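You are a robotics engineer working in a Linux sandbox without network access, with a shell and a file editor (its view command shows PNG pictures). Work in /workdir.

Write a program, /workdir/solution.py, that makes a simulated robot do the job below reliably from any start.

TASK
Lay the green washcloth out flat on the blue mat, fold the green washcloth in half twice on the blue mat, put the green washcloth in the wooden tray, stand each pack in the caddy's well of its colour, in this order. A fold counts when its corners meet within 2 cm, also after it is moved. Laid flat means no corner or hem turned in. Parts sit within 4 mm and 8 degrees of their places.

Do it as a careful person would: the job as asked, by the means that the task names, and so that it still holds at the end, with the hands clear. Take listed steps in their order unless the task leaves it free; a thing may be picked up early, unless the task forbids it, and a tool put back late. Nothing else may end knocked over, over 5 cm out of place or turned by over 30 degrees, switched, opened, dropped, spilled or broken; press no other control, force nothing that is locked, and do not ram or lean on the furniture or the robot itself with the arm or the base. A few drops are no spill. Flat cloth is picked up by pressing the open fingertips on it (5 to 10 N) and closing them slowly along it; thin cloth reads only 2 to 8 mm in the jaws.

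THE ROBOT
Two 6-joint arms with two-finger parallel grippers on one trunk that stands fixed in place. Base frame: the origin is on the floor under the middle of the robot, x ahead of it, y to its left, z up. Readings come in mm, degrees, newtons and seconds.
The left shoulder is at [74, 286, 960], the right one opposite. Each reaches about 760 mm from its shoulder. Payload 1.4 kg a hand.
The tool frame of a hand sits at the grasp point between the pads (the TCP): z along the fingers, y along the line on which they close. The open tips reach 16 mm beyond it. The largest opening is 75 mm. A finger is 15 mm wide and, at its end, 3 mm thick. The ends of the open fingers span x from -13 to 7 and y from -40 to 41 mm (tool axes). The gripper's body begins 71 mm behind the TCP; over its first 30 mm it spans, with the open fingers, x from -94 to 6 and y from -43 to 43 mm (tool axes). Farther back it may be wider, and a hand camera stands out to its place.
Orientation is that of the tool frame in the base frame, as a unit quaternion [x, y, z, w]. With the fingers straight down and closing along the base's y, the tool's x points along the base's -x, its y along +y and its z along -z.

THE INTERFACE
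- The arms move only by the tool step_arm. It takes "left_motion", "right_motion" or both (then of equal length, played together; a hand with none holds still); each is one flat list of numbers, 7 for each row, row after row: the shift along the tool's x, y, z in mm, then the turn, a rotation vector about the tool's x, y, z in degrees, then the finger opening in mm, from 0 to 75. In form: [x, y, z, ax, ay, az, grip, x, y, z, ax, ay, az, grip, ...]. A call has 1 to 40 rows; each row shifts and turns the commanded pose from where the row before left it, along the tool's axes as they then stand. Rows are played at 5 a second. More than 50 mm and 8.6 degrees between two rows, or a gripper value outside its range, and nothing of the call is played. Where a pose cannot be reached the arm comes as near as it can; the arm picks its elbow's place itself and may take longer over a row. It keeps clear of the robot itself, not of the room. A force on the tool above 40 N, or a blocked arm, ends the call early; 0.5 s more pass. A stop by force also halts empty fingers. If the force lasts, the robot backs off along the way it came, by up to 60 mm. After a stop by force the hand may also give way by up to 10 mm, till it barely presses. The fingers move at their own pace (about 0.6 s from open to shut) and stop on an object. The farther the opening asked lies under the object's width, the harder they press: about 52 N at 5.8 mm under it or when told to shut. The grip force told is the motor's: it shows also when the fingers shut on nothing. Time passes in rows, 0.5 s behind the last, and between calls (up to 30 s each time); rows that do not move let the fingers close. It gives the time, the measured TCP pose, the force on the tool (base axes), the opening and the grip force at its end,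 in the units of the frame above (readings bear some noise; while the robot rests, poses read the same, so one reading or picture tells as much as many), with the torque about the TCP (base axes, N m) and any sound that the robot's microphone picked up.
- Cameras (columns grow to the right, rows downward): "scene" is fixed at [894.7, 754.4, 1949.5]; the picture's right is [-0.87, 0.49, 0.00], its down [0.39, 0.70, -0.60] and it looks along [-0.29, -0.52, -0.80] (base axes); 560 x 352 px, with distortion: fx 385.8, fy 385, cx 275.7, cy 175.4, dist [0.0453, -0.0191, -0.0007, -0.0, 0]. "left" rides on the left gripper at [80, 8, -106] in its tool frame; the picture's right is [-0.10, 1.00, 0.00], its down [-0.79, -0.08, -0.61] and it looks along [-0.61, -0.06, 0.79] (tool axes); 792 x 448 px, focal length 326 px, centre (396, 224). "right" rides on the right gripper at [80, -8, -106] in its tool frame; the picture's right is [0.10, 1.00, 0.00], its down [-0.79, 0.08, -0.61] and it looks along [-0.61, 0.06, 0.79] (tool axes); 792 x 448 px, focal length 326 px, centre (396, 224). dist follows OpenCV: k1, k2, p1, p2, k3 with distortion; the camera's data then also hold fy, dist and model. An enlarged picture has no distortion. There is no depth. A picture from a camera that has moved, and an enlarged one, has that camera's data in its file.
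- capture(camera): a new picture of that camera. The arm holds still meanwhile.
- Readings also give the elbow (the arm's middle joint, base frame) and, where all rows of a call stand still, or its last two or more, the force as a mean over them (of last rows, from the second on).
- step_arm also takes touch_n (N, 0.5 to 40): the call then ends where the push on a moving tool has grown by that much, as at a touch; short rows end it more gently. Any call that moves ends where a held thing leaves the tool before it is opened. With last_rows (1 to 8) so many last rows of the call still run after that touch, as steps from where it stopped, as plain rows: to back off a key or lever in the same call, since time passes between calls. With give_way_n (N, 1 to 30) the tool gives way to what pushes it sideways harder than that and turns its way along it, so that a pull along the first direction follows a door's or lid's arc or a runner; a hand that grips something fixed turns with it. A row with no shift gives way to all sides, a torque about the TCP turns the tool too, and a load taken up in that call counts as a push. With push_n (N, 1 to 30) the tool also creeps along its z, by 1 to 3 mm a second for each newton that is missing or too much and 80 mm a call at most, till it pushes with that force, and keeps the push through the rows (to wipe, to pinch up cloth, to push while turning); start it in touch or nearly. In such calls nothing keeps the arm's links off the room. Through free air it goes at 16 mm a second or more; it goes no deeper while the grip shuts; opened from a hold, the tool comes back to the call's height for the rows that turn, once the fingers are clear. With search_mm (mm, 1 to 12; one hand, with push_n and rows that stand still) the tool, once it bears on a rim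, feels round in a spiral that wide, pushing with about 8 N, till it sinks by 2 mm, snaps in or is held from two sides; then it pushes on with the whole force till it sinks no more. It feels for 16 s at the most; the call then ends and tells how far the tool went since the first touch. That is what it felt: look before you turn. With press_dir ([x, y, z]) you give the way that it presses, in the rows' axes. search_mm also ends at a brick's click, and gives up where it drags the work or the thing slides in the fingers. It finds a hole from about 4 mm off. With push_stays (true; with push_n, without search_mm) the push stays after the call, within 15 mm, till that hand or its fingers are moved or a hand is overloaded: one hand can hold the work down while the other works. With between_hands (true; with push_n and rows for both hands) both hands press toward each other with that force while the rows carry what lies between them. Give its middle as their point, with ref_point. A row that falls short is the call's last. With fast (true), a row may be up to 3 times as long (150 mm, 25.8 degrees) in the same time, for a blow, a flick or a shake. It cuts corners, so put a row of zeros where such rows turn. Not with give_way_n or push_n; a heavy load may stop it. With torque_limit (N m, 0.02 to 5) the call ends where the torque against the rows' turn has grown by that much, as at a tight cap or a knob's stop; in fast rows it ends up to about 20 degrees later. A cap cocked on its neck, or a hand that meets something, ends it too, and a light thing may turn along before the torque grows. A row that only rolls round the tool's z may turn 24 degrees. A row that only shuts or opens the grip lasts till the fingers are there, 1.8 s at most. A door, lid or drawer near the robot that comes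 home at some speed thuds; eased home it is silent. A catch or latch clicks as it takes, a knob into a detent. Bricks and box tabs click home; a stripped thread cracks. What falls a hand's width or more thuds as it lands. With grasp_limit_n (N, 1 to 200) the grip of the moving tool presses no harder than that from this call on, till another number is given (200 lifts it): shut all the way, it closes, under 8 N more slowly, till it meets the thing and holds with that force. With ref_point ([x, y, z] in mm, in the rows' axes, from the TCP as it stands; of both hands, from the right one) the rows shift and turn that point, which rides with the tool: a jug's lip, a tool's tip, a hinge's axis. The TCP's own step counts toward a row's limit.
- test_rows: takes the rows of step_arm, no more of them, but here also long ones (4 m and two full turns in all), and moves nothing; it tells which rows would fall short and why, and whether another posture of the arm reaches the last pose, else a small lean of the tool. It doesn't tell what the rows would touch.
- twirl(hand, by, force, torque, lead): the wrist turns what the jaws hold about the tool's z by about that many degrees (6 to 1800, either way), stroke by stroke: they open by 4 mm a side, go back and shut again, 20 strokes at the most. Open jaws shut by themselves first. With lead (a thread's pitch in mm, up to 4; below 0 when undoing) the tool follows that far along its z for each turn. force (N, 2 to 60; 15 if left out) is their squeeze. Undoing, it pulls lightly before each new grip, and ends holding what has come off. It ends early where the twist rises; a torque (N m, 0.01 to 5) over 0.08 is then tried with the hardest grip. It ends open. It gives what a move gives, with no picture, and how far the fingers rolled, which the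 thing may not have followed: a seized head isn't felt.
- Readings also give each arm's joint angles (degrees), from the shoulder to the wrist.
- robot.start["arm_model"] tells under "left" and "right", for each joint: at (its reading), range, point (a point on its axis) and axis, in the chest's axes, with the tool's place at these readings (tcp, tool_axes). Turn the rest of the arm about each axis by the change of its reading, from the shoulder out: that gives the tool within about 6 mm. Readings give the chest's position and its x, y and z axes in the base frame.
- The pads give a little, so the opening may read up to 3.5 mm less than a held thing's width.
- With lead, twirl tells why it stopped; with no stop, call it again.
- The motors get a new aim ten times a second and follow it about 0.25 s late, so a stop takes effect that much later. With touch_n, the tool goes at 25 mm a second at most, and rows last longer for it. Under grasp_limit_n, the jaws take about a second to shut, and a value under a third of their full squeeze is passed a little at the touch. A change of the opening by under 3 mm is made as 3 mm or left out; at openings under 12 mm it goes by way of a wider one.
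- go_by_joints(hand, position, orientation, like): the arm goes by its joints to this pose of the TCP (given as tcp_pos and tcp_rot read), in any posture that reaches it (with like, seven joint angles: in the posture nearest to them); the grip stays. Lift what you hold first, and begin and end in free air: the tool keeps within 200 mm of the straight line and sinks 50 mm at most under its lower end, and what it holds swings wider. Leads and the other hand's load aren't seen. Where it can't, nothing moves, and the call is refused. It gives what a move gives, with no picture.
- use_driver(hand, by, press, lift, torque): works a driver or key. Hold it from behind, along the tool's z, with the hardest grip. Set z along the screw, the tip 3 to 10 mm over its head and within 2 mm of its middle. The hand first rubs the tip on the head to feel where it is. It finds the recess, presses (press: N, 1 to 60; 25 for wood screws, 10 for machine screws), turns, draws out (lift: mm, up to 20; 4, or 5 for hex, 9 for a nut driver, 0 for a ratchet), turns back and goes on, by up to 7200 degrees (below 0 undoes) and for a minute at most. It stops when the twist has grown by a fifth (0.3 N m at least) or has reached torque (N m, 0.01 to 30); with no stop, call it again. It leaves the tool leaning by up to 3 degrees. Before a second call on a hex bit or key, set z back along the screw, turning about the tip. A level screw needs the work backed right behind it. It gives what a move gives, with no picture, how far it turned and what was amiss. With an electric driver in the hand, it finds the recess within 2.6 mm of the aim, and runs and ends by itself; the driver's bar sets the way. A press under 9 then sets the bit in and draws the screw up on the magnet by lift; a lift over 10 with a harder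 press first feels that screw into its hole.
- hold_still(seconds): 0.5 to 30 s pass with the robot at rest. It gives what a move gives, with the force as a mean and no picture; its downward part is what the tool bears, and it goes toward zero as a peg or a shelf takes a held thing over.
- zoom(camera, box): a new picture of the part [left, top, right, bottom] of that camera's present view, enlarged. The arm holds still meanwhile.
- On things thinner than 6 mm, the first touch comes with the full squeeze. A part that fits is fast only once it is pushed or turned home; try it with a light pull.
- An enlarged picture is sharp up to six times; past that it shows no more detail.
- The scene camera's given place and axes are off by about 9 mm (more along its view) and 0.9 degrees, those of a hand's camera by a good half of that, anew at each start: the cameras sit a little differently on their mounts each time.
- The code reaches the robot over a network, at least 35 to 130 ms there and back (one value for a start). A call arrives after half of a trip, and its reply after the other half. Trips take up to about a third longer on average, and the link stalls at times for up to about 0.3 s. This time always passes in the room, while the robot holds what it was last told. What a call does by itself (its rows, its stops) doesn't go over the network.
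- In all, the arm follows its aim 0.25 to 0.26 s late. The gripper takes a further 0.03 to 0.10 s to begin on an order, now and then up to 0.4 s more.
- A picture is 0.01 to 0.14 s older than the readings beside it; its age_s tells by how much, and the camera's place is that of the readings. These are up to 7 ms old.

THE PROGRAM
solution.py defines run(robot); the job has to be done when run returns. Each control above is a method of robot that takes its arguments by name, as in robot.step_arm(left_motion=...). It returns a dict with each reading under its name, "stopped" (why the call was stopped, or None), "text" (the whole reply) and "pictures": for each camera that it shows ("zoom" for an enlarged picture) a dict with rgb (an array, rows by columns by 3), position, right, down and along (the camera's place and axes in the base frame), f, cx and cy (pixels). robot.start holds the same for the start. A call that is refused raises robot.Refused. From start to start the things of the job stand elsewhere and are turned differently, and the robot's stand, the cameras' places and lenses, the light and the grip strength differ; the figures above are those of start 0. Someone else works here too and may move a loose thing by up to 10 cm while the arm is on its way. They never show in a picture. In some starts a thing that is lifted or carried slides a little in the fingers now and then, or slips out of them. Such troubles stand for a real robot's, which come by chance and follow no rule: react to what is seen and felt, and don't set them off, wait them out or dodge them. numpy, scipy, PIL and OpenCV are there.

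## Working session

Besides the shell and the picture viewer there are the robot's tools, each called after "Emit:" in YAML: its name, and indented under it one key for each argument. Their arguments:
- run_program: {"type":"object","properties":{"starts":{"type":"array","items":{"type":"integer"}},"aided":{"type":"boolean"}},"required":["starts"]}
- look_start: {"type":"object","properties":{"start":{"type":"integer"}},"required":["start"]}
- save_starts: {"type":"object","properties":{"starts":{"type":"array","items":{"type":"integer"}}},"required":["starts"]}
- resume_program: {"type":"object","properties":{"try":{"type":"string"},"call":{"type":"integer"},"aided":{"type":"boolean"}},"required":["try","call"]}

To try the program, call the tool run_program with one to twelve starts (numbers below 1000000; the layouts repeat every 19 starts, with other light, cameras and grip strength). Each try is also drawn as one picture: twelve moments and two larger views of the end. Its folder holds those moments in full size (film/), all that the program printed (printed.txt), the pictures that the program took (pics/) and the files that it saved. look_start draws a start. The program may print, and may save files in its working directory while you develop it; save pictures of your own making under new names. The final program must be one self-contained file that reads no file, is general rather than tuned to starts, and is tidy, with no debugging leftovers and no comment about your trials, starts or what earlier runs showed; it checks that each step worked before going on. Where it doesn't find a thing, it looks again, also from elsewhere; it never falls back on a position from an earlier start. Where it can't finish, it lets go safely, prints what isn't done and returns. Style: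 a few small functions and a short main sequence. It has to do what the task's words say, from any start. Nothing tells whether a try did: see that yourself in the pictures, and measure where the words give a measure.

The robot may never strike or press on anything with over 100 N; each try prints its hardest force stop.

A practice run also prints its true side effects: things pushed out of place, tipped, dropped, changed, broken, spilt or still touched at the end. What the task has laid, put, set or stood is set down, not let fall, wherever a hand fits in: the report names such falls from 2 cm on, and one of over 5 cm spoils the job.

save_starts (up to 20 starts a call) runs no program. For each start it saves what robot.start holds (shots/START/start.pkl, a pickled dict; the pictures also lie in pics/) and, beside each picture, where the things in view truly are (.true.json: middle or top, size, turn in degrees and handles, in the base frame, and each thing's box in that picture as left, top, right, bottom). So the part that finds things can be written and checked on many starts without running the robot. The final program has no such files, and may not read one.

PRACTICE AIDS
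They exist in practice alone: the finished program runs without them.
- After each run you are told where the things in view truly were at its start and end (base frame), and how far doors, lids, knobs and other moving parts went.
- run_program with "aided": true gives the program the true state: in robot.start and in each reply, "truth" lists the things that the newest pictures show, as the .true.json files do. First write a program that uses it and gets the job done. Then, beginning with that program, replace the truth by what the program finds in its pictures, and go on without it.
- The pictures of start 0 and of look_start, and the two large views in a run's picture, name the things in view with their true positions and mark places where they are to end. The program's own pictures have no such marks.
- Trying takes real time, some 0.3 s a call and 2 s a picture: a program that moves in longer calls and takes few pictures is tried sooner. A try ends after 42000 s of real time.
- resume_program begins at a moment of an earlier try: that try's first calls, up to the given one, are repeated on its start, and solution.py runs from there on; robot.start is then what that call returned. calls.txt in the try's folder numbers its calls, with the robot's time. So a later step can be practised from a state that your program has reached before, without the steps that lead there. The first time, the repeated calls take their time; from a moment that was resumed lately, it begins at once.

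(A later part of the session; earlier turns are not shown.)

Emit:
run_program:
  starts: [41,42,45,46,47,48,49,50,51,53,57,58]
  aided: true

```text
start 41: the program ran to its end; ended at 625 s after 379 calls; force stops 0; side effects: none; picture: runs/118_start41/film.png
truly, at the start (base frame, mm): green washcloth middle [453.0, 415.0, 755.0], its own corners [[533.0, 416.0, 765.0], [523.0, 341.0, 743.0], [454.0, 293.0, 743.0], [347.0, 500.0, 744.0]], 46% lying open; blue mat top [528.0, 50.0, 741.0], turned -90.0 degrees; towel basket top [742.0, 369.0, 745.0], turned -102.0 degrees; baby shampoo bottle middle [441.0, -255.0, 795.0], turned -49.0 degrees; hair rinse bottle middle [472.0, -399.0, 790.0], turned 119.0 degrees; curl spray can middle [412.0, -330.0, 792.0], turned 169.0 degrees; hair butter jar middle [332.0, -356.0, 767.0], turned -20.0 degrees; scalp oil bottle middle [394.0, -392.0, 775.0], turned -177.0 degrees; hair foam bottle middle [351.0, -229.0, 782.0], turned 165.0 degrees; white hair wash caddy middle [588.0, -260.0, 755.0], turned -90.0 degrees
truly, at the end (base frame, mm): green washcloth middle [736.0, 363.0, 759.0], its own corners [[659.0, 328.0, 753.0], [667.0, 325.0, 748.0], [662.0, 326.0, 767.0], [657.0, 325.0, 761.0]], 25% lying open; blue mat top [528.0, 50.0, 741.0], turned -90.0 degrees; towel basket top [742.0, 369.0, 745.0], turned -102.0 degrees; baby shampoo bottle middle [627.0, -195.0, 800.0], turned -60.0 degrees; hair rinse bottle middle [628.0, -261.0, 795.0], turned 106.0 degrees; curl spray can middle [628.0, -326.0, 797.0], turned 172.0 degrees; hair butter jar middle [560.0, -196.0, 772.0], turned 3.0 degrees; scalp oil bottle middle [561.0, -262.0, 780.0], turned -158.0 degrees; hair foam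 bottle middle [561.0, -323.0, 787.0], turned 150.0 degrees; white hair wash caddy middle [588.0, -260.0, 755.0], turned -90.0 degrees
done

start 42: the program ran to its end; ended at 691 s after 437 calls; force stops 0; side effects: none; picture: runs/118_start42/film.png
truly, at the start (base frame, mm): green washcloth middle [311.0, 382.0, 754.0], its own corners [[390.0, 372.0, 749.0], [376.0, 309.0, 745.0], [231.0, 248.0, 743.0], [214.0, 500.0, 743.0]], 53% lying open; blue mat top [428.0, 0.0, 741.0], turned -90.0 degrees; towel basket top [646.0, 323.0, 745.0], turned -84.0 degrees; baby shampoo bottle middle [354.0, -324.0, 795.0], turned 28.0 degrees; hair rinse bottle middle [363.0, -250.0, 790.0], turned 83.0 degrees; curl spray can middle [242.0, -270.0, 792.0], turned 23.0 degrees; hair butter jar middle [413.0, -450.0, 767.0], turned 179.0 degrees; scalp oil bottle middle [248.0, -325.0, 775.0], turned -3.0 degrees; hair foam bottle middle [249.0, -433.0, 782.0], turned 61.0 degrees; white hair wash caddy middle [488.0, -310.0, 755.0], turned -90.0 degrees; wooden tray middle [646.0, 323.0, 760.0], turned -84.0 degrees
truly, at the end (base frame, mm): green washcloth middle [651.0, 320.0, 760.0], its own corners [[584.0, 374.0, 765.0], [586.0, 381.0, 758.0], [586.0, 377.0, 753.0], [589.0, 373.0, 748.0]], 25% lying open; blue mat top [428.0, 0.0, 741.0], turned -90.0 degrees; towel basket top [646.0, 323.0, 745.0], turned -84.0 degrees; baby shampoo bottle middle [529.0, -247.0, 800.0], turned 39.0 degrees; hair rinse bottle middle [528.0, -309.0, 795.0], turned 71.0 degrees; curl spray can middle [528.0, -375.0, 797.0], turned -26.0 degrees; hair butter jar middle [459.0, -247.0, 772.0], turned -90.0 degrees; scalp oil bottle middle [459.0, -309.0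, 780.0], turned 32.0 degrees; hair foam bottle middle [461.0, -373.0, 787.0], turned 71.0 degrees; white hair wash caddy middle [488.0, -310.0, 755.0], turned -90.0 degrees; yellow toddler t-shirt middle [447.0, 642.0, 760.0], its own corners (two of the hem, then the upper outer ends) [[402.0, 663.0, 741.0], [434.0, 659.0, 742.0], [385.0, 672.0, 743.0], [477.0, 588.0, 741.0]], the middle of its top edge [454.0, 711.0, 742.0], 28% lying open; wooden tray middle [646.0, 323.0, 760.0], turned -84.0 degrees
done

start 45: the program ran to its end; ended at 636 s after 397 calls; force stops 0; side effects: none; picture: runs/118_start45/film.png
truly, at the start (base frame, mm): green washcloth middle [468.0, 354.0, 755.0], its own corners [[539.0, 348.0, 761.0], [537.0, 283.0, 745.0], [476.0, 233.0, 745.0], [353.0, 431.0, 745.0]], 45% lying open; blue mat top [528.0, 0.0, 741.0], turned -90.0 degrees; towel basket top [681.0, 336.0, 745.0], turned -76.0 degrees; baby shampoo bottle middle [350.0, -275.0, 795.0], turned -99.0 degrees; hair rinse bottle middle [361.0, -427.0, 790.0], turned 9.0 degrees; curl spray can middle [450.0, -422.0, 792.0], turned 77.0 degrees; hair butter jar middle [446.0, -221.0, 767.0], turned -83.0 degrees; scalp oil bottle middle [453.0, -281.0, 775.0], turned 92.0 degrees; hair foam bottle middle [588.0, -463.0, 782.0], turned 94.0 degrees; wooden tray middle [681.0, 336.0, 760.0], turned -76.0 degrees; white hair wash caddy middle [588.0, -310.0, 755.0], turned -90.0 degrees
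truly, at the end (base frame, mm): green washcloth middle [685.0, 334.0, 759.0], its own corners [[616.0, 385.0, 755.0], [613.0, 381.0, 748.0], [612.0, 379.0, 767.0], [614.0, 382.0, 761.0]], 25% lying open; blue mat top [528.0, 0.0, 741.0], turned -90.0 degrees; towel basket top [681.0, 337.0, 745.0], turned -76.0 degrees; baby shampoo bottle middle [629.0, -247.0, 800.0], turned -98.0 degrees; hair rinse bottle middle [628.0, -309.0, 795.0], turned 29.0 degrees; curl spray can middle [628.0, -373.0, 797.0], turned 87.0 degrees; hair butter jar middle [559.0, -247.0, 772.0], turned -88.0 degrees; scalp oil bottle middle [560.0, -310.0, 780.0], turned 133.0 degrees; hair foam bottle middle [560.0, -373.0, 787.0], turned 89.0 degrees; white hair wash caddy middle [588.0, -310.0, 755.0], turned -90.0 degrees; yellow toddler t-shirt middle [547.0, 641.0, 760.0], its own corners (two of the hem, then the upper outer ends) [[502.0, 663.0, 741.0], [534.0, 659.0, 742.0], [485.0, 672.0, 743.0], [577.0, 588.0, 741.0]], the middle of its top edge [554.0, 711.0, 742.0], 28% lying open
done

start 46: the program ran to its end; ended at 737 s after 427 calls; force stops 0; side effects: none; picture: runs/118_start46/film.png
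truly, at the start (base frame, mm): green washcloth middle [438.0, 342.0, 754.0], its own corners [[512.0, 321.0, 749.0], [491.0, 260.0, 745.0], [349.0, 223.0, 743.0], [360.0, 471.0, 744.0]], 52% lying open; blue mat top [528.0, 0.0, 741.0], turned -90.0 degrees; towel basket top [759.0, 311.0, 745.0], turned -116.0 degrees; baby shampoo bottle middle [339.0, -211.0, 795.0], turned -20.0 degrees; hair rinse bottle middle [446.0, -381.0, 790.0], turned -113.0 degrees; curl spray can middle [464.0, -273.0, 792.0], turned -147.0 degrees; hair butter jar middle [383.0, -380.0, 767.0], turned -8.0 degrees; scalp oil bottle middle [356.0, -489.0, 775.0], turned 51.0 degrees; hair foam bottle middle [363.0, -299.0, 782.0], turned 100.0 degrees; white hair wash caddy middle [588.0, -310.0, 755.0], turned -90.0 degrees
truly, at the end (base frame, mm): green washcloth middle [761.0, 304.0, 760.0], its own corners [[673.0, 290.0, 757.0], [682.0, 282.0, 748.0], [682.0, 297.0, 771.0], [676.0, 286.0, 762.0]], 25% lying open; blue mat top [528.0, 0.0, 741.0], turned -90.0 degrees; towel basket top [759.0, 311.0, 745.0], turned -116.0 degrees; baby shampoo bottle middle [629.0, -246.0, 800.0], turned -75.0 degrees; hair rinse bottle middle [628.0, -311.0, 795.0], turned -101.0 degrees; curl spray can middle [630.0, -375.0, 797.0], turned -159.0 degrees; hair butter jar middle [560.0, -247.0, 772.0], turned 42.0 degrees; scalp oil bottle middle [562.0, -311.0, 780.0], turned 98.0 degrees; hair foam bottle middle [560.0, -373.0, 787.0], turned 92.0 degrees; white hair wash caddy middle [589.0, -310.0, 755.0], turned -90.0 degrees; yellow toddler t-shirt middle [547.0, 641.0, 760.0], its own corners (two of the hem, then the upper outer ends) [[502.0, 663.0, 741.0], [534.0, 659.0, 742.0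], [485.0, 672.0, 743.0], [577.0, 588.0, 741.0]], the middle of its top edge [554.0, 711.0, 742.0], 28% lying open
done

start 47: the program ran to its end; ended at 706 s after 420 calls; force stops 0; side effects: none; picture: runs/118_start47/film.png
truly, at the start (base frame, mm): green washcloth middle [489.0, 192.0, 754.0], its own corners [[566.0, 170.0, 747.0], [550.0, 104.0, 743.0], [408.0, 71.0, 743.0], [411.0, 319.0, 744.0]], 52% lying open; blue mat top [578.0, -150.0, 741.0], turned -90.0 degrees; towel basket top [755.0, 177.0, 745.0], turned -114.0 degrees; baby shampoo bottle middle [409.0, -637.0, 795.0], turned 147.0 degrees; hair rinse bottle middle [527.0, -533.0, 790.0], turned -137.0 degrees; curl spray can middle [450.0, -504.0, 792.0], turned -86.0 degrees; hair butter jar middle [479.0, -626.0, 767.0], turned -103.0 degrees; scalp oil bottle middle [505.0, -476.0, 775.0], turned 17.0 degrees; hair foam bottle middle [430.0, -416.0, 782.0], turned 100.0 degrees
truly, at the end (base frame, mm): green washcloth middle [740.0, 168.0, 760.0], its own corners [[665.0, 145.0, 753.0], [661.0, 148.0, 748.0], [654.0, 139.0, 763.0], [656.0, 153.0, 756.0]], 27% lying open; blue mat top [578.0, -150.0, 741.0], turned -90.0 degrees; towel basket top [754.0, 176.0, 745.0], turned -113.0 degrees; baby shampoo bottle middle [676.0, -395.0, 800.0], turned -148.0 degrees; hair rinse bottle middle [676.0, -459.0, 795.0], turned -124.0 degrees; curl spray can middle [677.0, -523.0, 797.0], turned -78.0 degrees; hair butter jar middle [610.0, -395.0, 772.0], turned -59.0 degrees; scalp oil bottle middle [609.0, -459.0, 780.0], turned 23.0 degrees; hair foam bottle middle [609.0, -523.0, 787.0], turned 96.0 degrees; yellow toddler t-shirt middle [597.0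, 491.0, 760.0], its own corners (two of the hem, then the upper outer ends) [[552.0, 513.0, 741.0], [584.0, 509.0, 742.0], [535.0, 522.0, 743.0], [627.0, 438.0, 741.0]], the middle of its top edge [604.0, 561.0, 742.0], 28% lying open; white hair wash caddy middle [637.0, -460.0, 755.0], turned -90.0 degrees
done

start 48: the program ran to its end; ended at 674 s after 384 calls; force stops 0; side effects: none; picture: runs/118_start48/film.png
truly, at the start (base frame, mm): green washcloth middle [384.0, 284.0, 755.0], its own corners [[459.0, 289.0, 771.0], [459.0, 212.0, 743.0], [385.0, 157.0, 743.0], [272.0, 369.0, 744.0]], 48% lying open; blue mat top [478.0, -100.0, 741.0], turned -90.0 degrees; towel basket top [657.0, 241.0, 745.0], turned -116.0 degrees; baby shampoo bottle middle [362.0, -326.0, 795.0], turned 29.0 degrees; hair rinse bottle middle [347.0, -442.0, 790.0], turned -17.0 degrees; curl spray can middle [272.0, -307.0, 792.0], turned 62.0 degrees; hair butter jar middle [315.0, -528.0, 767.0], turned -25.0 degrees; scalp oil bottle middle [284.0, -359.0, 775.0], turned -90.0 degrees; hair foam bottle middle [391.0, -552.0, 782.0], turned 150.0 degrees; white hair wash caddy middle [538.0, -410.0, 755.0], turned -90.0 degrees
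truly, at the end (base frame, mm): green washcloth middle [657.0, 240.0, 760.0], its own corners [[579.0, 211.0, 755.0], [578.0, 217.0, 748.0], [578.0, 208.0, 768.0], [574.0, 216.0, 758.0]], 25% lying open; blue mat top [478.0, -100.0, 741.0], turned -90.0 degrees; towel basket top [657.0, 241.0, 745.0], turned -116.0 degrees; baby shampoo bottle middle [577.0, -345.0, 800.0], turned 29.0 degrees; hair rinse bottle middle [579.0, -411.0, 795.0], turned -3.0 degrees; curl spray can middle [579.0, -474.0, 797.0], turned 105.0 degrees; hair butter jar middle [511.0, -346.0, 772.0], turned 12.0 degrees; scalp oil bottle middle [511.0, -411.0, 780.0], turned -89.0 degrees; hair foam bottle middle [509.0, -473.0, 787.0], turned 168.0 degrees; white hair wash caddy middle [538.0, -410.0, 755.0], turned -90.0 degrees; yellow toddler t-shirt middle [497.0, 542.0, 760.0], its own corners (two of the hem, then the upper outer ends) [[452.0, 563.0, 741.0], [484.0, 559.0, 742.0], [435.0, 572.0, 743.0], [527.0, 488.0, 741.0]], the middle of its top edge [504.0, 611.0, 742.0], 28% lying open
done

start 49: the program ran to its end; ended at 932 s after 503 calls; force stops 0; side effects: none; picture: runs/118_start49/film.png
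truly, at the start (base frame, mm): green washcloth middle [273.0, 245.0, 755.0], its own corners [[352.0, 245.0, 765.0], [342.0, 172.0, 744.0], [268.0, 121.0, 743.0], [169.0, 332.0, 744.0]], 46% lying open; blue mat top [378.0, -100.0, 741.0], turned -90.0 degrees; towel basket top [571.0, 219.0, 745.0], turned -102.0 degrees; baby shampoo bottle middle [293.0, -402.0, 795.0], turned 88.0 degrees; hair rinse bottle middle [292.0, -465.0, 790.0], turned -168.0 degrees; curl spray can middle [318.0, -345.0, 792.0], turned -112.0 degrees; hair butter jar middle [207.0, -574.0, 767.0], turned 100.0 degrees; scalp oil bottle middle [235.0, -340.0, 775.0], turned 159.0 degrees; hair foam bottle middle [235.0, -467.0, 782.0], turned 87.0 degrees; white hair wash caddy middle [438.0, -410.0, 755.0], turned -90.0 degrees; wooden tray middle [571.0, 219.0, 760.0], turned -102.0 degrees
truly, at the end (base frame, mm): green washcloth middle [574.0, 224.0, 758.0], its own corners [[498.0, 183.0, 748.0], [502.0, 183.0, 767.0], [495.0, 183.0, 761.0], [498.0, 181.0, 753.0]], 25% lying open; blue mat top [378.0, -100.0, 741.0], turned -90.0 degrees; towel basket top [571.0, 219.0, 745.0], turned -102.0 degrees; baby shampoo bottle middle [479.0, -347.0, 800.0], turned 106.0 degrees; hair rinse bottle middle [478.0, -409.0, 795.0], turned -132.0 degrees; curl spray can middle [478.0, -474.0, 797.0], turned -170.0 degrees; hair butter jar middle [409.0, -346.0, 772.0], turned -176.0 degrees; scalp oil bottle middle [409.0, -410.0, 780.0], turned -174.0 degrees; hair foam bottle middle [411.0, -475.0, 787.0], turned 105.0 degrees; white hair wash caddy middle [438.0, -410.0, 755.0], turned -90.0 degrees; yellow toddler t-shirt middle [397.0, 542.0, 760.0], its own corners (two of the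 hem, then the upper outer ends) [[352.0, 563.0, 741.0], [384.0, 559.0, 742.0], [335.0, 572.0, 743.0], [427.0, 488.0, 741.0]], the middle of its top edge [404.0, 611.0, 742.0], 28% lying open; wooden tray middle [571.0, 219.0, 760.0], turned -102.0 degrees
done

start 50: the program ran to its end; ended at 928 s after 500 calls; force stops 0; side effects: none; picture: runs/118_start50/film.png
truly, at the start (base frame, mm): green washcloth middle [384.0, 308.0, 757.0], its own corners [[472.0, 336.0, 752.0], [465.0, 249.0, 743.0], [446.0, 216.0, 756.0], [267.0, 372.0, 749.0]], 40% lying open; blue mat top [478.0, -50.0, 741.0], turned -90.0 degrees; towel basket top [685.0, 274.0, 745.0], turned -113.0 degrees; baby shampoo bottle middle [338.0, -337.0, 795.0], turned -120.0 degrees; hair rinse bottle middle [298.0, -413.0, 790.0], turned 119.0 degrees; curl spray can middle [398.0, -412.0, 792.0], turned -117.0 degrees; hair butter jar middle [367.0, -525.0, 767.0], turned 151.0 degrees; scalp oil bottle middle [333.0, -276.0, 775.0], turned 106.0 degrees; hair foam bottle middle [527.0, -518.0, 782.0], turned 109.0 degrees; white hair wash caddy middle [538.0, -360.0, 755.0], turned -90.0 degrees
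truly, at the end (base frame, mm): green washcloth middle [697.0, 276.0, 761.0], its own corners [[615.0, 240.0, 748.0], [681.0, 206.0, 749.0], [608.0, 241.0, 760.0], [612.0, 234.0, 753.0]], 29% lying open; blue mat top [478.0, -50.0, 741.0], turned -90.0 degrees; towel basket top [685.0, 274.0, 745.0], turned -113.0 degrees; baby shampoo bottle middle [576.0, -296.0, 800.0], turned 107.0 degrees; hair rinse bottle middle [578.0, -360.0, 795.0], turned 132.0 degrees; curl spray can middle [578.0, -424.0, 797.0], turned -112.0 degrees; hair butter jar middle [509.0, -295.0, 772.0], turned -173.0 degrees; scalp oil bottle middle [509.0, -361.0, 780.0], turned 106.0 degrees; hair foam bottle middle [509.0, -423.0, 787.0], turned 117.0 degrees; white hair wash caddy middle [538.0, -360.0, 755.0], turned -90.0 degrees; yellow toddler t-shirt middle [497.0, 592.0, 760.0], its own corners (two of the hem, then the upper outer ends) [[452.0, 613.0, 741.0], [484.0, 609.0, 742.0], [435.0, 622.0, 743.0], [527.0, 538.0, 741.0]], the middle of its top edge [504.0, 661.0, 742.0], 28% lying open
done

start 51: the program ran to its end; ended at 645 s after 382 calls; force stops 0; side effects: none; picture: runs/118_start51/film.png
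truly, at the start (base frame, mm): green washcloth middle [326.0, 354.0, 756.0], its own corners [[406.0, 354.0, 767.0], [395.0, 279.0, 743.0], [315.0, 233.0, 744.0], [230.0, 444.0, 744.0]], 45% lying open; blue mat top [428.0, 0.0, 741.0], turned -90.0 degrees; towel basket top [557.0, 354.0, 745.0], turned -86.0 degrees; baby shampoo bottle middle [239.0, -327.0, 795.0], turned -12.0 degrees; hair rinse bottle middle [276.0, -425.0, 790.0], turned 25.0 degrees; curl spray can middle [371.0, -257.0, 792.0], turned 169.0 degrees; hair butter jar middle [349.0, -376.0, 767.0], turned 98.0 degrees; scalp oil bottle middle [309.0, -226.0, 775.0], turned 170.0 degrees; hair foam bottle middle [245.0, -236.0, 782.0], turned 136.0 degrees; wooden tray middle [557.0, 354.0, 760.0], turned -86.0 degrees; white hair wash caddy middle [488.0, -310.0, 755.0], turned -90.0 degrees
truly, at the end (base frame, mm): green washcloth middle [556.0, 359.0, 759.0], its own corners [[486.0, 307.0, 751.0], [503.0, 300.0, 748.0], [492.0, 299.0, 764.0], [489.0, 303.0, 756.0]], 25% lying open; blue mat top [428.0, 0.0, 741.0], turned -90.0 degrees; towel basket top [557.0, 354.0, 745.0], turned -86.0 degrees; baby shampoo bottle middle [527.0, -245.0, 800.0], turned 34.0 degrees; hair rinse bottle middle [527.0, -309.0, 795.0], turned 52.0 degrees; curl spray can middle [528.0, -373.0, 797.0], turned 152.0 degrees; hair butter jar middle [460.0, -247.0, 772.0], turned 120.0 degrees; scalp oil bottle middle [460.0, -310.0, 780.0], turned 152.0 degrees; hair foam bottle middle [459.0, -374.0, 787.0], turned 107.0 degrees; white hair wash caddy middle [488.0, -310.0, 755.0], turned -90.0 degrees; wooden tray middle [557.0, 354.0, 760.0], turned -86.0 degrees; yellow toddler t-shirt middle [447.0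, 642.0, 760.0], its own corners (two of the hem, then the upper outer ends) [[402.0, 663.0, 741.0], [434.0, 659.0, 742.0], [385.0, 672.0, 743.0], [477.0, 588.0, 741.0]], the middle of its top edge [454.0, 711.0, 742.0], 28% lying open
done

start 53: the program ran to its end; ended at 780 s after 443 calls; force stops 0; side effects: none; picture: runs/118_start53/film.png
truly, at the start (base frame, mm): green washcloth middle [342.0, 305.0, 755.0], its own corners [[420.0, 310.0, 766.0], [415.0, 238.0, 744.0], [352.0, 184.0, 743.0], [230.0, 383.0, 744.0]], 46% lying open; blue mat top [428.0, -50.0, 741.0], turned -90.0 degrees; towel basket top [599.0, 305.0, 745.0], turned -98.0 degrees; baby shampoo bottle middle [353.0, -402.0, 795.0], turned 94.0 degrees; hair rinse bottle middle [426.0, -523.0, 790.0], turned -110.0 degrees; curl spray can middle [305.0, -529.0, 792.0], turned -43.0 degrees; hair butter jar middle [285.0, -424.0, 767.0], turned -76.0 degrees; scalp oil bottle middle [356.0, -527.0, 775.0], turned -2.0 degrees; hair foam bottle middle [263.0, -329.0, 782.0], turned 129.0 degrees; white hair wash caddy middle [488.0, -360.0, 755.0], turned -90.0 degrees
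truly, at the end (base frame, mm): green washcloth middle [601.0, 307.0, 759.0], its own corners [[535.0, 260.0, 755.0], [529.0, 260.0, 749.0], [533.0, 255.0, 765.0], [525.0, 266.0, 757.0]], 25% lying open; blue mat top [428.0, -50.0, 741.0], turned -90.0 degrees; towel basket top [599.0, 305.0, 745.0], turned -98.0 degrees; baby shampoo bottle middle [526.0, -296.0, 800.0], turned 117.0 degrees; hair rinse bottle middle [528.0, -361.0, 795.0], turned -33.0 degrees; curl spray can middle [527.0, -424.0, 797.0], turned -48.0 degrees; hair butter jar middle [459.0, -296.0, 772.0], turned -31.0 degrees; scalp oil bottle middle [460.0, -359.0, 780.0], turned 13.0 degrees; hair foam bottle middle [459.0, -425.0, 787.0], turned 149.0 degrees; white hair wash caddy middle [488.0, -360.0, 755.0], turned -90.0 degrees; yellow toddler t-shirt middle [447.0, 592.0, 760.0], its own corners (two of the hem, then the upper outer ends) [[402.0, 613.0, 741.0], [434.0, 609.0, 742.0], [385.0, 622.0, 743.0], [477.0, 538.0, 741.0]], the middle of its top edge [454.0, 661.0, 742.0], 28% lying open; wooden tray middle [599.0, 305.0, 760.0], turned -98.0 degrees
done

start 57: the program ran to its end; ended at 747 s after 455 calls; force stops 0; side effects: none; picture: runs/118_start57/film.png
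truly, at the start (base frame, mm): green washcloth middle [509.0, 242.0, 756.0], its own corners [[581.0, 235.0, 762.0], [576.0, 175.0, 744.0], [522.0, 122.0, 750.0], [416.0, 325.0, 744.0]], 42% lying open; blue mat top [578.0, -100.0, 741.0], turned -90.0 degrees; towel basket top [782.0, 207.0, 745.0], turned -103.0 degrees; baby shampoo bottle middle [371.0, -461.0, 795.0], turned 174.0 degrees; hair rinse bottle middle [669.0, -570.0, 790.0], turned -144.0 degrees; curl spray can middle [480.0, -338.0, 792.0], turned 32.0 degrees; hair butter jar middle [407.0, -554.0, 767.0], turned -141.0 degrees; scalp oil bottle middle [413.0, -333.0, 775.0], turned -147.0 degrees; hair foam bottle middle [460.0, -412.0, 782.0], turned -41.0 degrees
truly, at the end (base frame, mm): green washcloth middle [768.0, 214.0, 762.0], its own corners [[695.0, 203.0, 751.0], [698.0, 217.0, 748.0], [684.0, 206.0, 764.0], [685.0, 215.0, 762.0]], 26% lying open; blue mat top [578.0, -100.0, 741.0], turned -90.0 degrees; towel basket top [781.0, 207.0, 745.0], turned -103.0 degrees; baby shampoo bottle middle [677.0, -345.0, 800.0], turned -163.0 degrees; hair rinse bottle middle [678.0, -409.0, 795.0], turned -130.0 degrees; curl spray can middle [679.0, -475.0, 797.0], turned 22.0 degrees; hair butter jar middle [611.0, -345.0, 772.0], turned -110.0 degrees; scalp oil bottle middle [611.0, -409.0, 780.0], turned -153.0 degrees; hair foam bottle middle [611.0, -474.0, 787.0], turned -43.0 degrees; yellow toddler t-shirt middle [597.0, 541.0, 760.0], its own corners (two of the hem, then the upper outer ends) [[552.0, 563.0, 741.0], [584.0, 559.0, 742.0], [535.0, 572.0, 743.0], [627.0, 488.0, 741.0]], the middle of its top edge [604.0, 611.0, 742.0], 28% lying open; white hair wash caddy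 middle [638.0, -410.0, 755.0], turned -90.0 degrees
done

start 58: the program ran to its end; ended at 635 s after 365 calls; force stops 0; side effects: none; picture: runs/118_start58/film.png
truly, at the start (base frame, mm): green washcloth middle [315.0, 285.0, 755.0], its own corners [[396.0, 279.0, 746.0], [376.0, 213.0, 746.0], [237.0, 152.0, 743.0], [226.0, 402.0, 743.0]], 51% lying open; blue mat top [428.0, -50.0, 741.0], turned -90.0 degrees; towel basket top [619.0, 265.0, 745.0], turned -101.0 degrees; baby shampoo bottle middle [342.0, -408.0, 795.0], turned 54.0 degrees; hair rinse bottle middle [486.0, -530.0, 790.0], turned -167.0 degrees; curl spray can middle [360.0, -256.0, 792.0], turned 46.0 degrees; hair butter jar middle [401.0, -521.0, 767.0], turned -141.0 degrees; scalp oil bottle middle [380.0, -339.0, 775.0], turned 165.0 degrees; hair foam bottle middle [241.0, -537.0, 782.0], turned -132.0 degrees; white hair wash caddy middle [488.0, -360.0, 755.0], turned -90.0 degrees
truly, at the end (base frame, mm): green washcloth middle [624.0, 265.0, 760.0], its own corners [[553.0, 221.0, 754.0], [551.0, 228.0, 748.0], [554.0, 226.0, 767.0], [547.0, 223.0, 758.0]], 25% lying open; blue mat top [428.0, -50.0, 741.0], turned -90.0 degrees; towel basket top [619.0, 265.0, 745.0], turned -101.0 degrees; baby shampoo bottle middle [528.0, -296.0, 800.0], turned 74.0 degrees; hair rinse bottle middle [528.0, -359.0, 795.0], turned -87.0 degrees; curl spray can middle [528.0, -425.0, 797.0], turned 24.0 degrees; hair butter jar middle [460.0, -297.0, 772.0], turned -108.0 degrees; scalp oil bottle middle [461.0, -359.0, 780.0], turned 164.0 degrees; hair foam bottle middle [460.0, -424.0, 787.0], turned -64.0 degrees; white hair wash caddy middle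 [488.0, -360.0, 755.0], turned -90.0 degrees; yellow toddler t-shirt middle [447.0, 592.0, 760.0], its own corners (two of the hem, then the upper outer ends) [[402.0, 613.0, 741.0], [434.0, 609.0, 742.0], [385.0, 622.0, 743.0], [477.0, 538.0, 741.0]], the middle of its top edge [454.0, 661.0, 742.0], 28% lying open; wooden tray middle [619.0, 265.0, 760.0], turned -101.0 degrees
done
```

```bash
cd /workdir && python3 dev/story.py '118*' | sed 's/ y[0-9].*//' && python3 dev/endstat.py '118*'
```

```text
118_start41 1:.51 (l50>3.9) DRAG 2:.81 (l48>4.5 r48>3.9) SPREAD_OUT 3:.99 (l48>6.2 r48>3.6) h- h- h- h- h- h- h- h+ h+ FOLD_ONCE 4:.52 (l58>6.9) FOLD_AGAIN 5:.25 sp11 (l75>9.0) INTO_TRAY 6:.27 sp10 P+ P+ P+ P+ P+ P+ VERDICT spread 10
118_start42 1:.60 (l50>7.0) DRAG 2:.79 (l30>3.5 r30>3.8) SPREAD_OUT STRETCH 3:1.01 (l48>3.8 r48>3.5) h+ h+ FOLD_ONCE 4:.50 (l58>8.0) FOLD_AGAIN 5:.26 sp12 (l75>8.8) INTO_TRAY 6:.30 sp9 P+ P+ P+ P+ P+ P+ VERDICT spread 9
118_start45 1:.50 (l50>4.1) DRAG 2:.85 (l48>4.8 r48>3.7) SPREAD_OUT 3:.98 (l48>4.8 r48>3.7) h- h- h- h+ h+ FOLD_ONCE 4:.50 (l58>6.8) FOLD_AGAIN 5:.25 sp9 (l75>8.8) INTO_TRAY 6:.30 sp7 P+ P+ P+ P+ P+ P+ VERDICT spread 7
118_start46 1:.59 (r50>4.1) DRAG 2:.82 (l48>4.4 r48>3.7) SPREAD_OUT 3:.99 (l48>6.7 r48>3.7) h+ h+ FOLD_ONCE 4:.51 (l58>6.7) FOLD_AGAIN 5:.26 sp15 (l75>8.9) INTO_TRAY 6:.29 sp15 P+ P+ P- P+ P+ P+ P- P+ VERDICT spread 15
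118_start47 1:.56 (r50>4.0) DRAG 2:.86 (l48>4.0 r48>3.7) SPREAD_OUT 3:.97 (l48>4.3 r48>3.7) SPREAD_OUT 4:.98 (l48>4.0 r48>4.0) h- h+ h+ FOLD_ONCE 5:.53 SLIDE FOLD_AGAIN! 6:.52 (r58>6.5) FOLD_AGAIN 7:.26 sp12 (l75>8.1) INTO_TRAY 8:.30 sp14 P+ P+ P+ P+ P+ P+ VERDICT spread 14
118_start48 1:.53 (l50>5.6) DRAG 2:.81 (l48>4.8 r48>4.2) SPREAD_OUT 3:1.00 (l48>4.5 r48>3.6) h+ h+ FOLD_ONCE 4:.51 SLIDE FOLD_AGAIN! 5:.50 (r58>7.0) FOLD_AGAIN 6:.26 sp11 (l75>8.3) INTO_TRAY 7:.28 sp9 P+ P+ P+ P+ P+ P+ VERDICT spread 9
118_start49 1:.51 (r50>4.1) DRAG 2:.82 (l48>3.8 r48>3.2) SPREAD_OUT 3:.90 (l48>4.5 r48>6.7) SPREAD_OUT 4:.88 (l48>4.0 r48>3.6) SPREAD_OUT 5:.91 (l48>4.7 r48>5.0) SPREAD_OUT 6:.88 (l30>3.8 r30>3.8) SPREAD_OUT STRETCH 7:.93 (l48>3.8 r48>3.6) SPREAD_OUT 8:.92 (l48>8.3 r48>4.3) SPREAD_OUT 9:1.00 (l48>3.8 r48>4.0) h+ h+ FOLD_ONCE 10:.50 SLIDE FOLD_AGAIN! 11:.50 (r58>8.5) FOLD_AGAIN 12:.26 sp11 (l75>7.7) INTO_TRAY 13:.27 sp7 P+ P+ P+ P+ P+ P+ VERDICT spread 7
118_start50 1:.44 (l50>3.0) DRAG 2:.80 (l48>4.8 r48>4.1) SPREAD_OUT 3:1.00 (l48>4.8 r48>4.1) h- h+ h+ FOLD_ONCE 4:.52 (l58>5.9) FOLD_AGAIN 5:.26 sp17 (l75>8.1) INTO_TRAY 6:.32 P+ P+ P- P+ P- P+ P+ P- P- P+ VERDICT spread 81
118_start51 1:.49 (l50>5.0) DRAG 2:.84 (l48>4.2 r48>3.8) SPREAD_OUT 3:.99 (l48>4.8 r48>5.0) h- h+ h+ FOLD_ONCE 4:.51 (l58>7.8) FOLD_AGAIN 5:.25 sp12 (l75>8.4) INTO_TRAY 6:.28 sp18 P+ P+ P+ P+ P+ P+ VERDICT spread 18
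118_start53 1:.50 (l50>4.9) DRAG 2:.82 (l48>4.3 r48>3.8) SPREAD_OUT 3:1.00 (l48>3.4 r48>3.8) h- h+ h+ FOLD_ONCE 4:.51 SLIDE FOLD_AGAIN! 5:.51 (l58>6.4) FOLD_AGAIN 6:.26 sp16 (l75>7.6) INTO_TRAY 7:.27 sp14 P- P+ P+ P+ P- P+ P+ P+ VERDICT spread 14
118_start57 1:.46 (l50>4.2) DRAG 2:.86 (l48>2.8 r48>3.8) SPREAD_OUT 3:.97 (l48>5.9 r48>3.8) SPREAD_OUT 4:.99 (l48>5.9 r48>3.8) h- h- h- h- h+ h+ FOLD_ONCE 5:.52 SLIDE FOLD_AGAIN! 6:.50 (r58>7.3) FOLD_AGAIN 7:.26 sp14 (l75>8.8) INTO_TRAY 8:.27 sp18 P+ P+ P+ P+ P+ P+ VERDICT spread 18
118_start58 1:.55 (r50>4.2) DRAG 2:.83 (l48>4.0 r48>5.2) SPREAD_OUT 3:1.00 (l48>4.2 r48>4.0) h+ h+ FOLD_ONCE 4:.50 SLIDE FOLD_AGAIN! 5:.51 (l58>6.4) FOLD_AGAIN 6:.25 sp13 (l75>7.4) INTO_TRAY 7:.27 sp8 P+ P+ P+ P+ P+ P+ VERDICT spread 8
118_start41 pad 2-1,3-4,flap (  7,  7) ( -4,  7) (  3, -4) sp 11 | tray (  0,  9) ( -3,  4) ( -2,  3) sp 10
118_start42 pad 2-1,3-4,flap (  3,  5) (  0, 10) (  5,  2) sp 12 | tray ( -3,  4) (  2,  7) ( -2,  3) sp  9
118_start45 pad 2-1,3-4,flap (  6,  7) ( -1, -0) (  1, -4) sp  9 | tray (  4,  3) (  3,  3) ( -2, -2) sp  7
118_start46 pad 2-1,3-4,flap (  0,  5) ( -8, 10) (  4, -5) sp 15 | tray (  1, 12) (-12, -1) (  5,  2) sp 15
118_start47 pad 2-1,3-4,flap (  7, -0) (  5, 10) (  4,  1) sp 12 | tray ( -1, -5) ( 13,  5) ( -4,  7) sp 14
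118_start48 pad 2-1,3-4,flap ( -3,  1) (  3, 11) (  3,  3) sp 11 | tray ( -5, -4) (  5,  7) ( -3,  1) sp  9
118_start49 pad 2-1,3-4,flap (  3,  3) ( -2,  7) (  8,  3) sp 11 | tray ( -2, -1) ( -2,  7) (  1, -0) sp  7
118_start50 pad 2-1,3-4,flap (  4,  3) ( -2, 10) ( -3,-10) sp 17 | tray ( 21, 71) ( -6, -5) (  7, 40) sp 81
118_start51 pad 2-1,3-4,flap (  3,  3) ( -2,  8) (  1, -7) sp 12 | tray (  6, 17) (  4,  3) ( -3,  4) sp 18
118_start53 pad 2-1,3-4,flap (  0, -2) (  2, 16) (  7,  3) sp 16 | tray (  1, -6) (  9, 10) ( -0,  3) sp 14
118_start57 pad 2-1,3-4,flap ( -1, -3) (  0, 12) (  5,  6) sp 14 | tray (-12, -7) (  7,  5) ( -8,  9) sp 18
118_start58 pad 2-1,3-4,flap (  3,  6) ( -6,  8) (  7, -2) sp 13 | tray ( -6, -4) ( -5,  6) ( -0,  1) sp  8
pad    mean [ 2.7  2.8 -1.   9.   3.7 -1.2] sd [3.  3.2 3.5 3.6 2.9 4.7]
tray   mean [ 0.4  7.6  1.3  4.2 -0.9  5.9] sd [ 7.7 20.6  6.9  3.9  3.8 10.7]
change mean [-2.3  4.7  2.4 -4.7 -4.6  7.1] sd [ 7.2 20.   4.1  4.5  5.4 13.4]
slope [ 0.9  1.6  1.8  0.3 -0.3 -1. ] r [ 0.3  0.2  0.9  0.3 -0.2 -0.4]
tray spreads [ 7  7  8  9  9 10 14 14 15 18 18 81] ok 0.92
flap nulled  [ 9  9  9 10 12 12 14 14 15 17 18 76]
all nulled   [ 4  7 11 11 12 13 13 13 13 15 20 74]
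```

```bash
cd /workdir; wc -l src/*.py; ls runs | tail -15; ls runs/118_start50 | head -50
```

```text
   425 src/a_core.py
   181 src/b_calib.py
    86 src/c_room.py
    93 src/c_sight.py
   144 src/d_pinch.py
   226 src/e_clothsight.py
   449 src/f_cloth.py
   223 src/g_packsight.py
   326 src/h_packs.py
    29 src/i_main.py
  2182 total
115_start22
116_start29
117_start22
118_start41
118_start42
118_start45
118_start46
118_start47
118_start48
118_start49
118_start50
118_start51
118_start53
118_start57
118_start58
calls.txt
ck_fold_again1.pkl
ck_fold_once1.pkl
ck_into_tray1.pkl
ck_lay_flat1.pkl
ck_packs.pkl
film
film.png
log.txt
pics
printed.txt
sh_01.pkl
sh_02.pkl
sh_03.pkl
sh_04.pkl
sh_05.pkl
sh_06.pkl
solution.py
t_01.png
t_02.png
t_03.png
t_04.png
t_05.png
t_06.png
```

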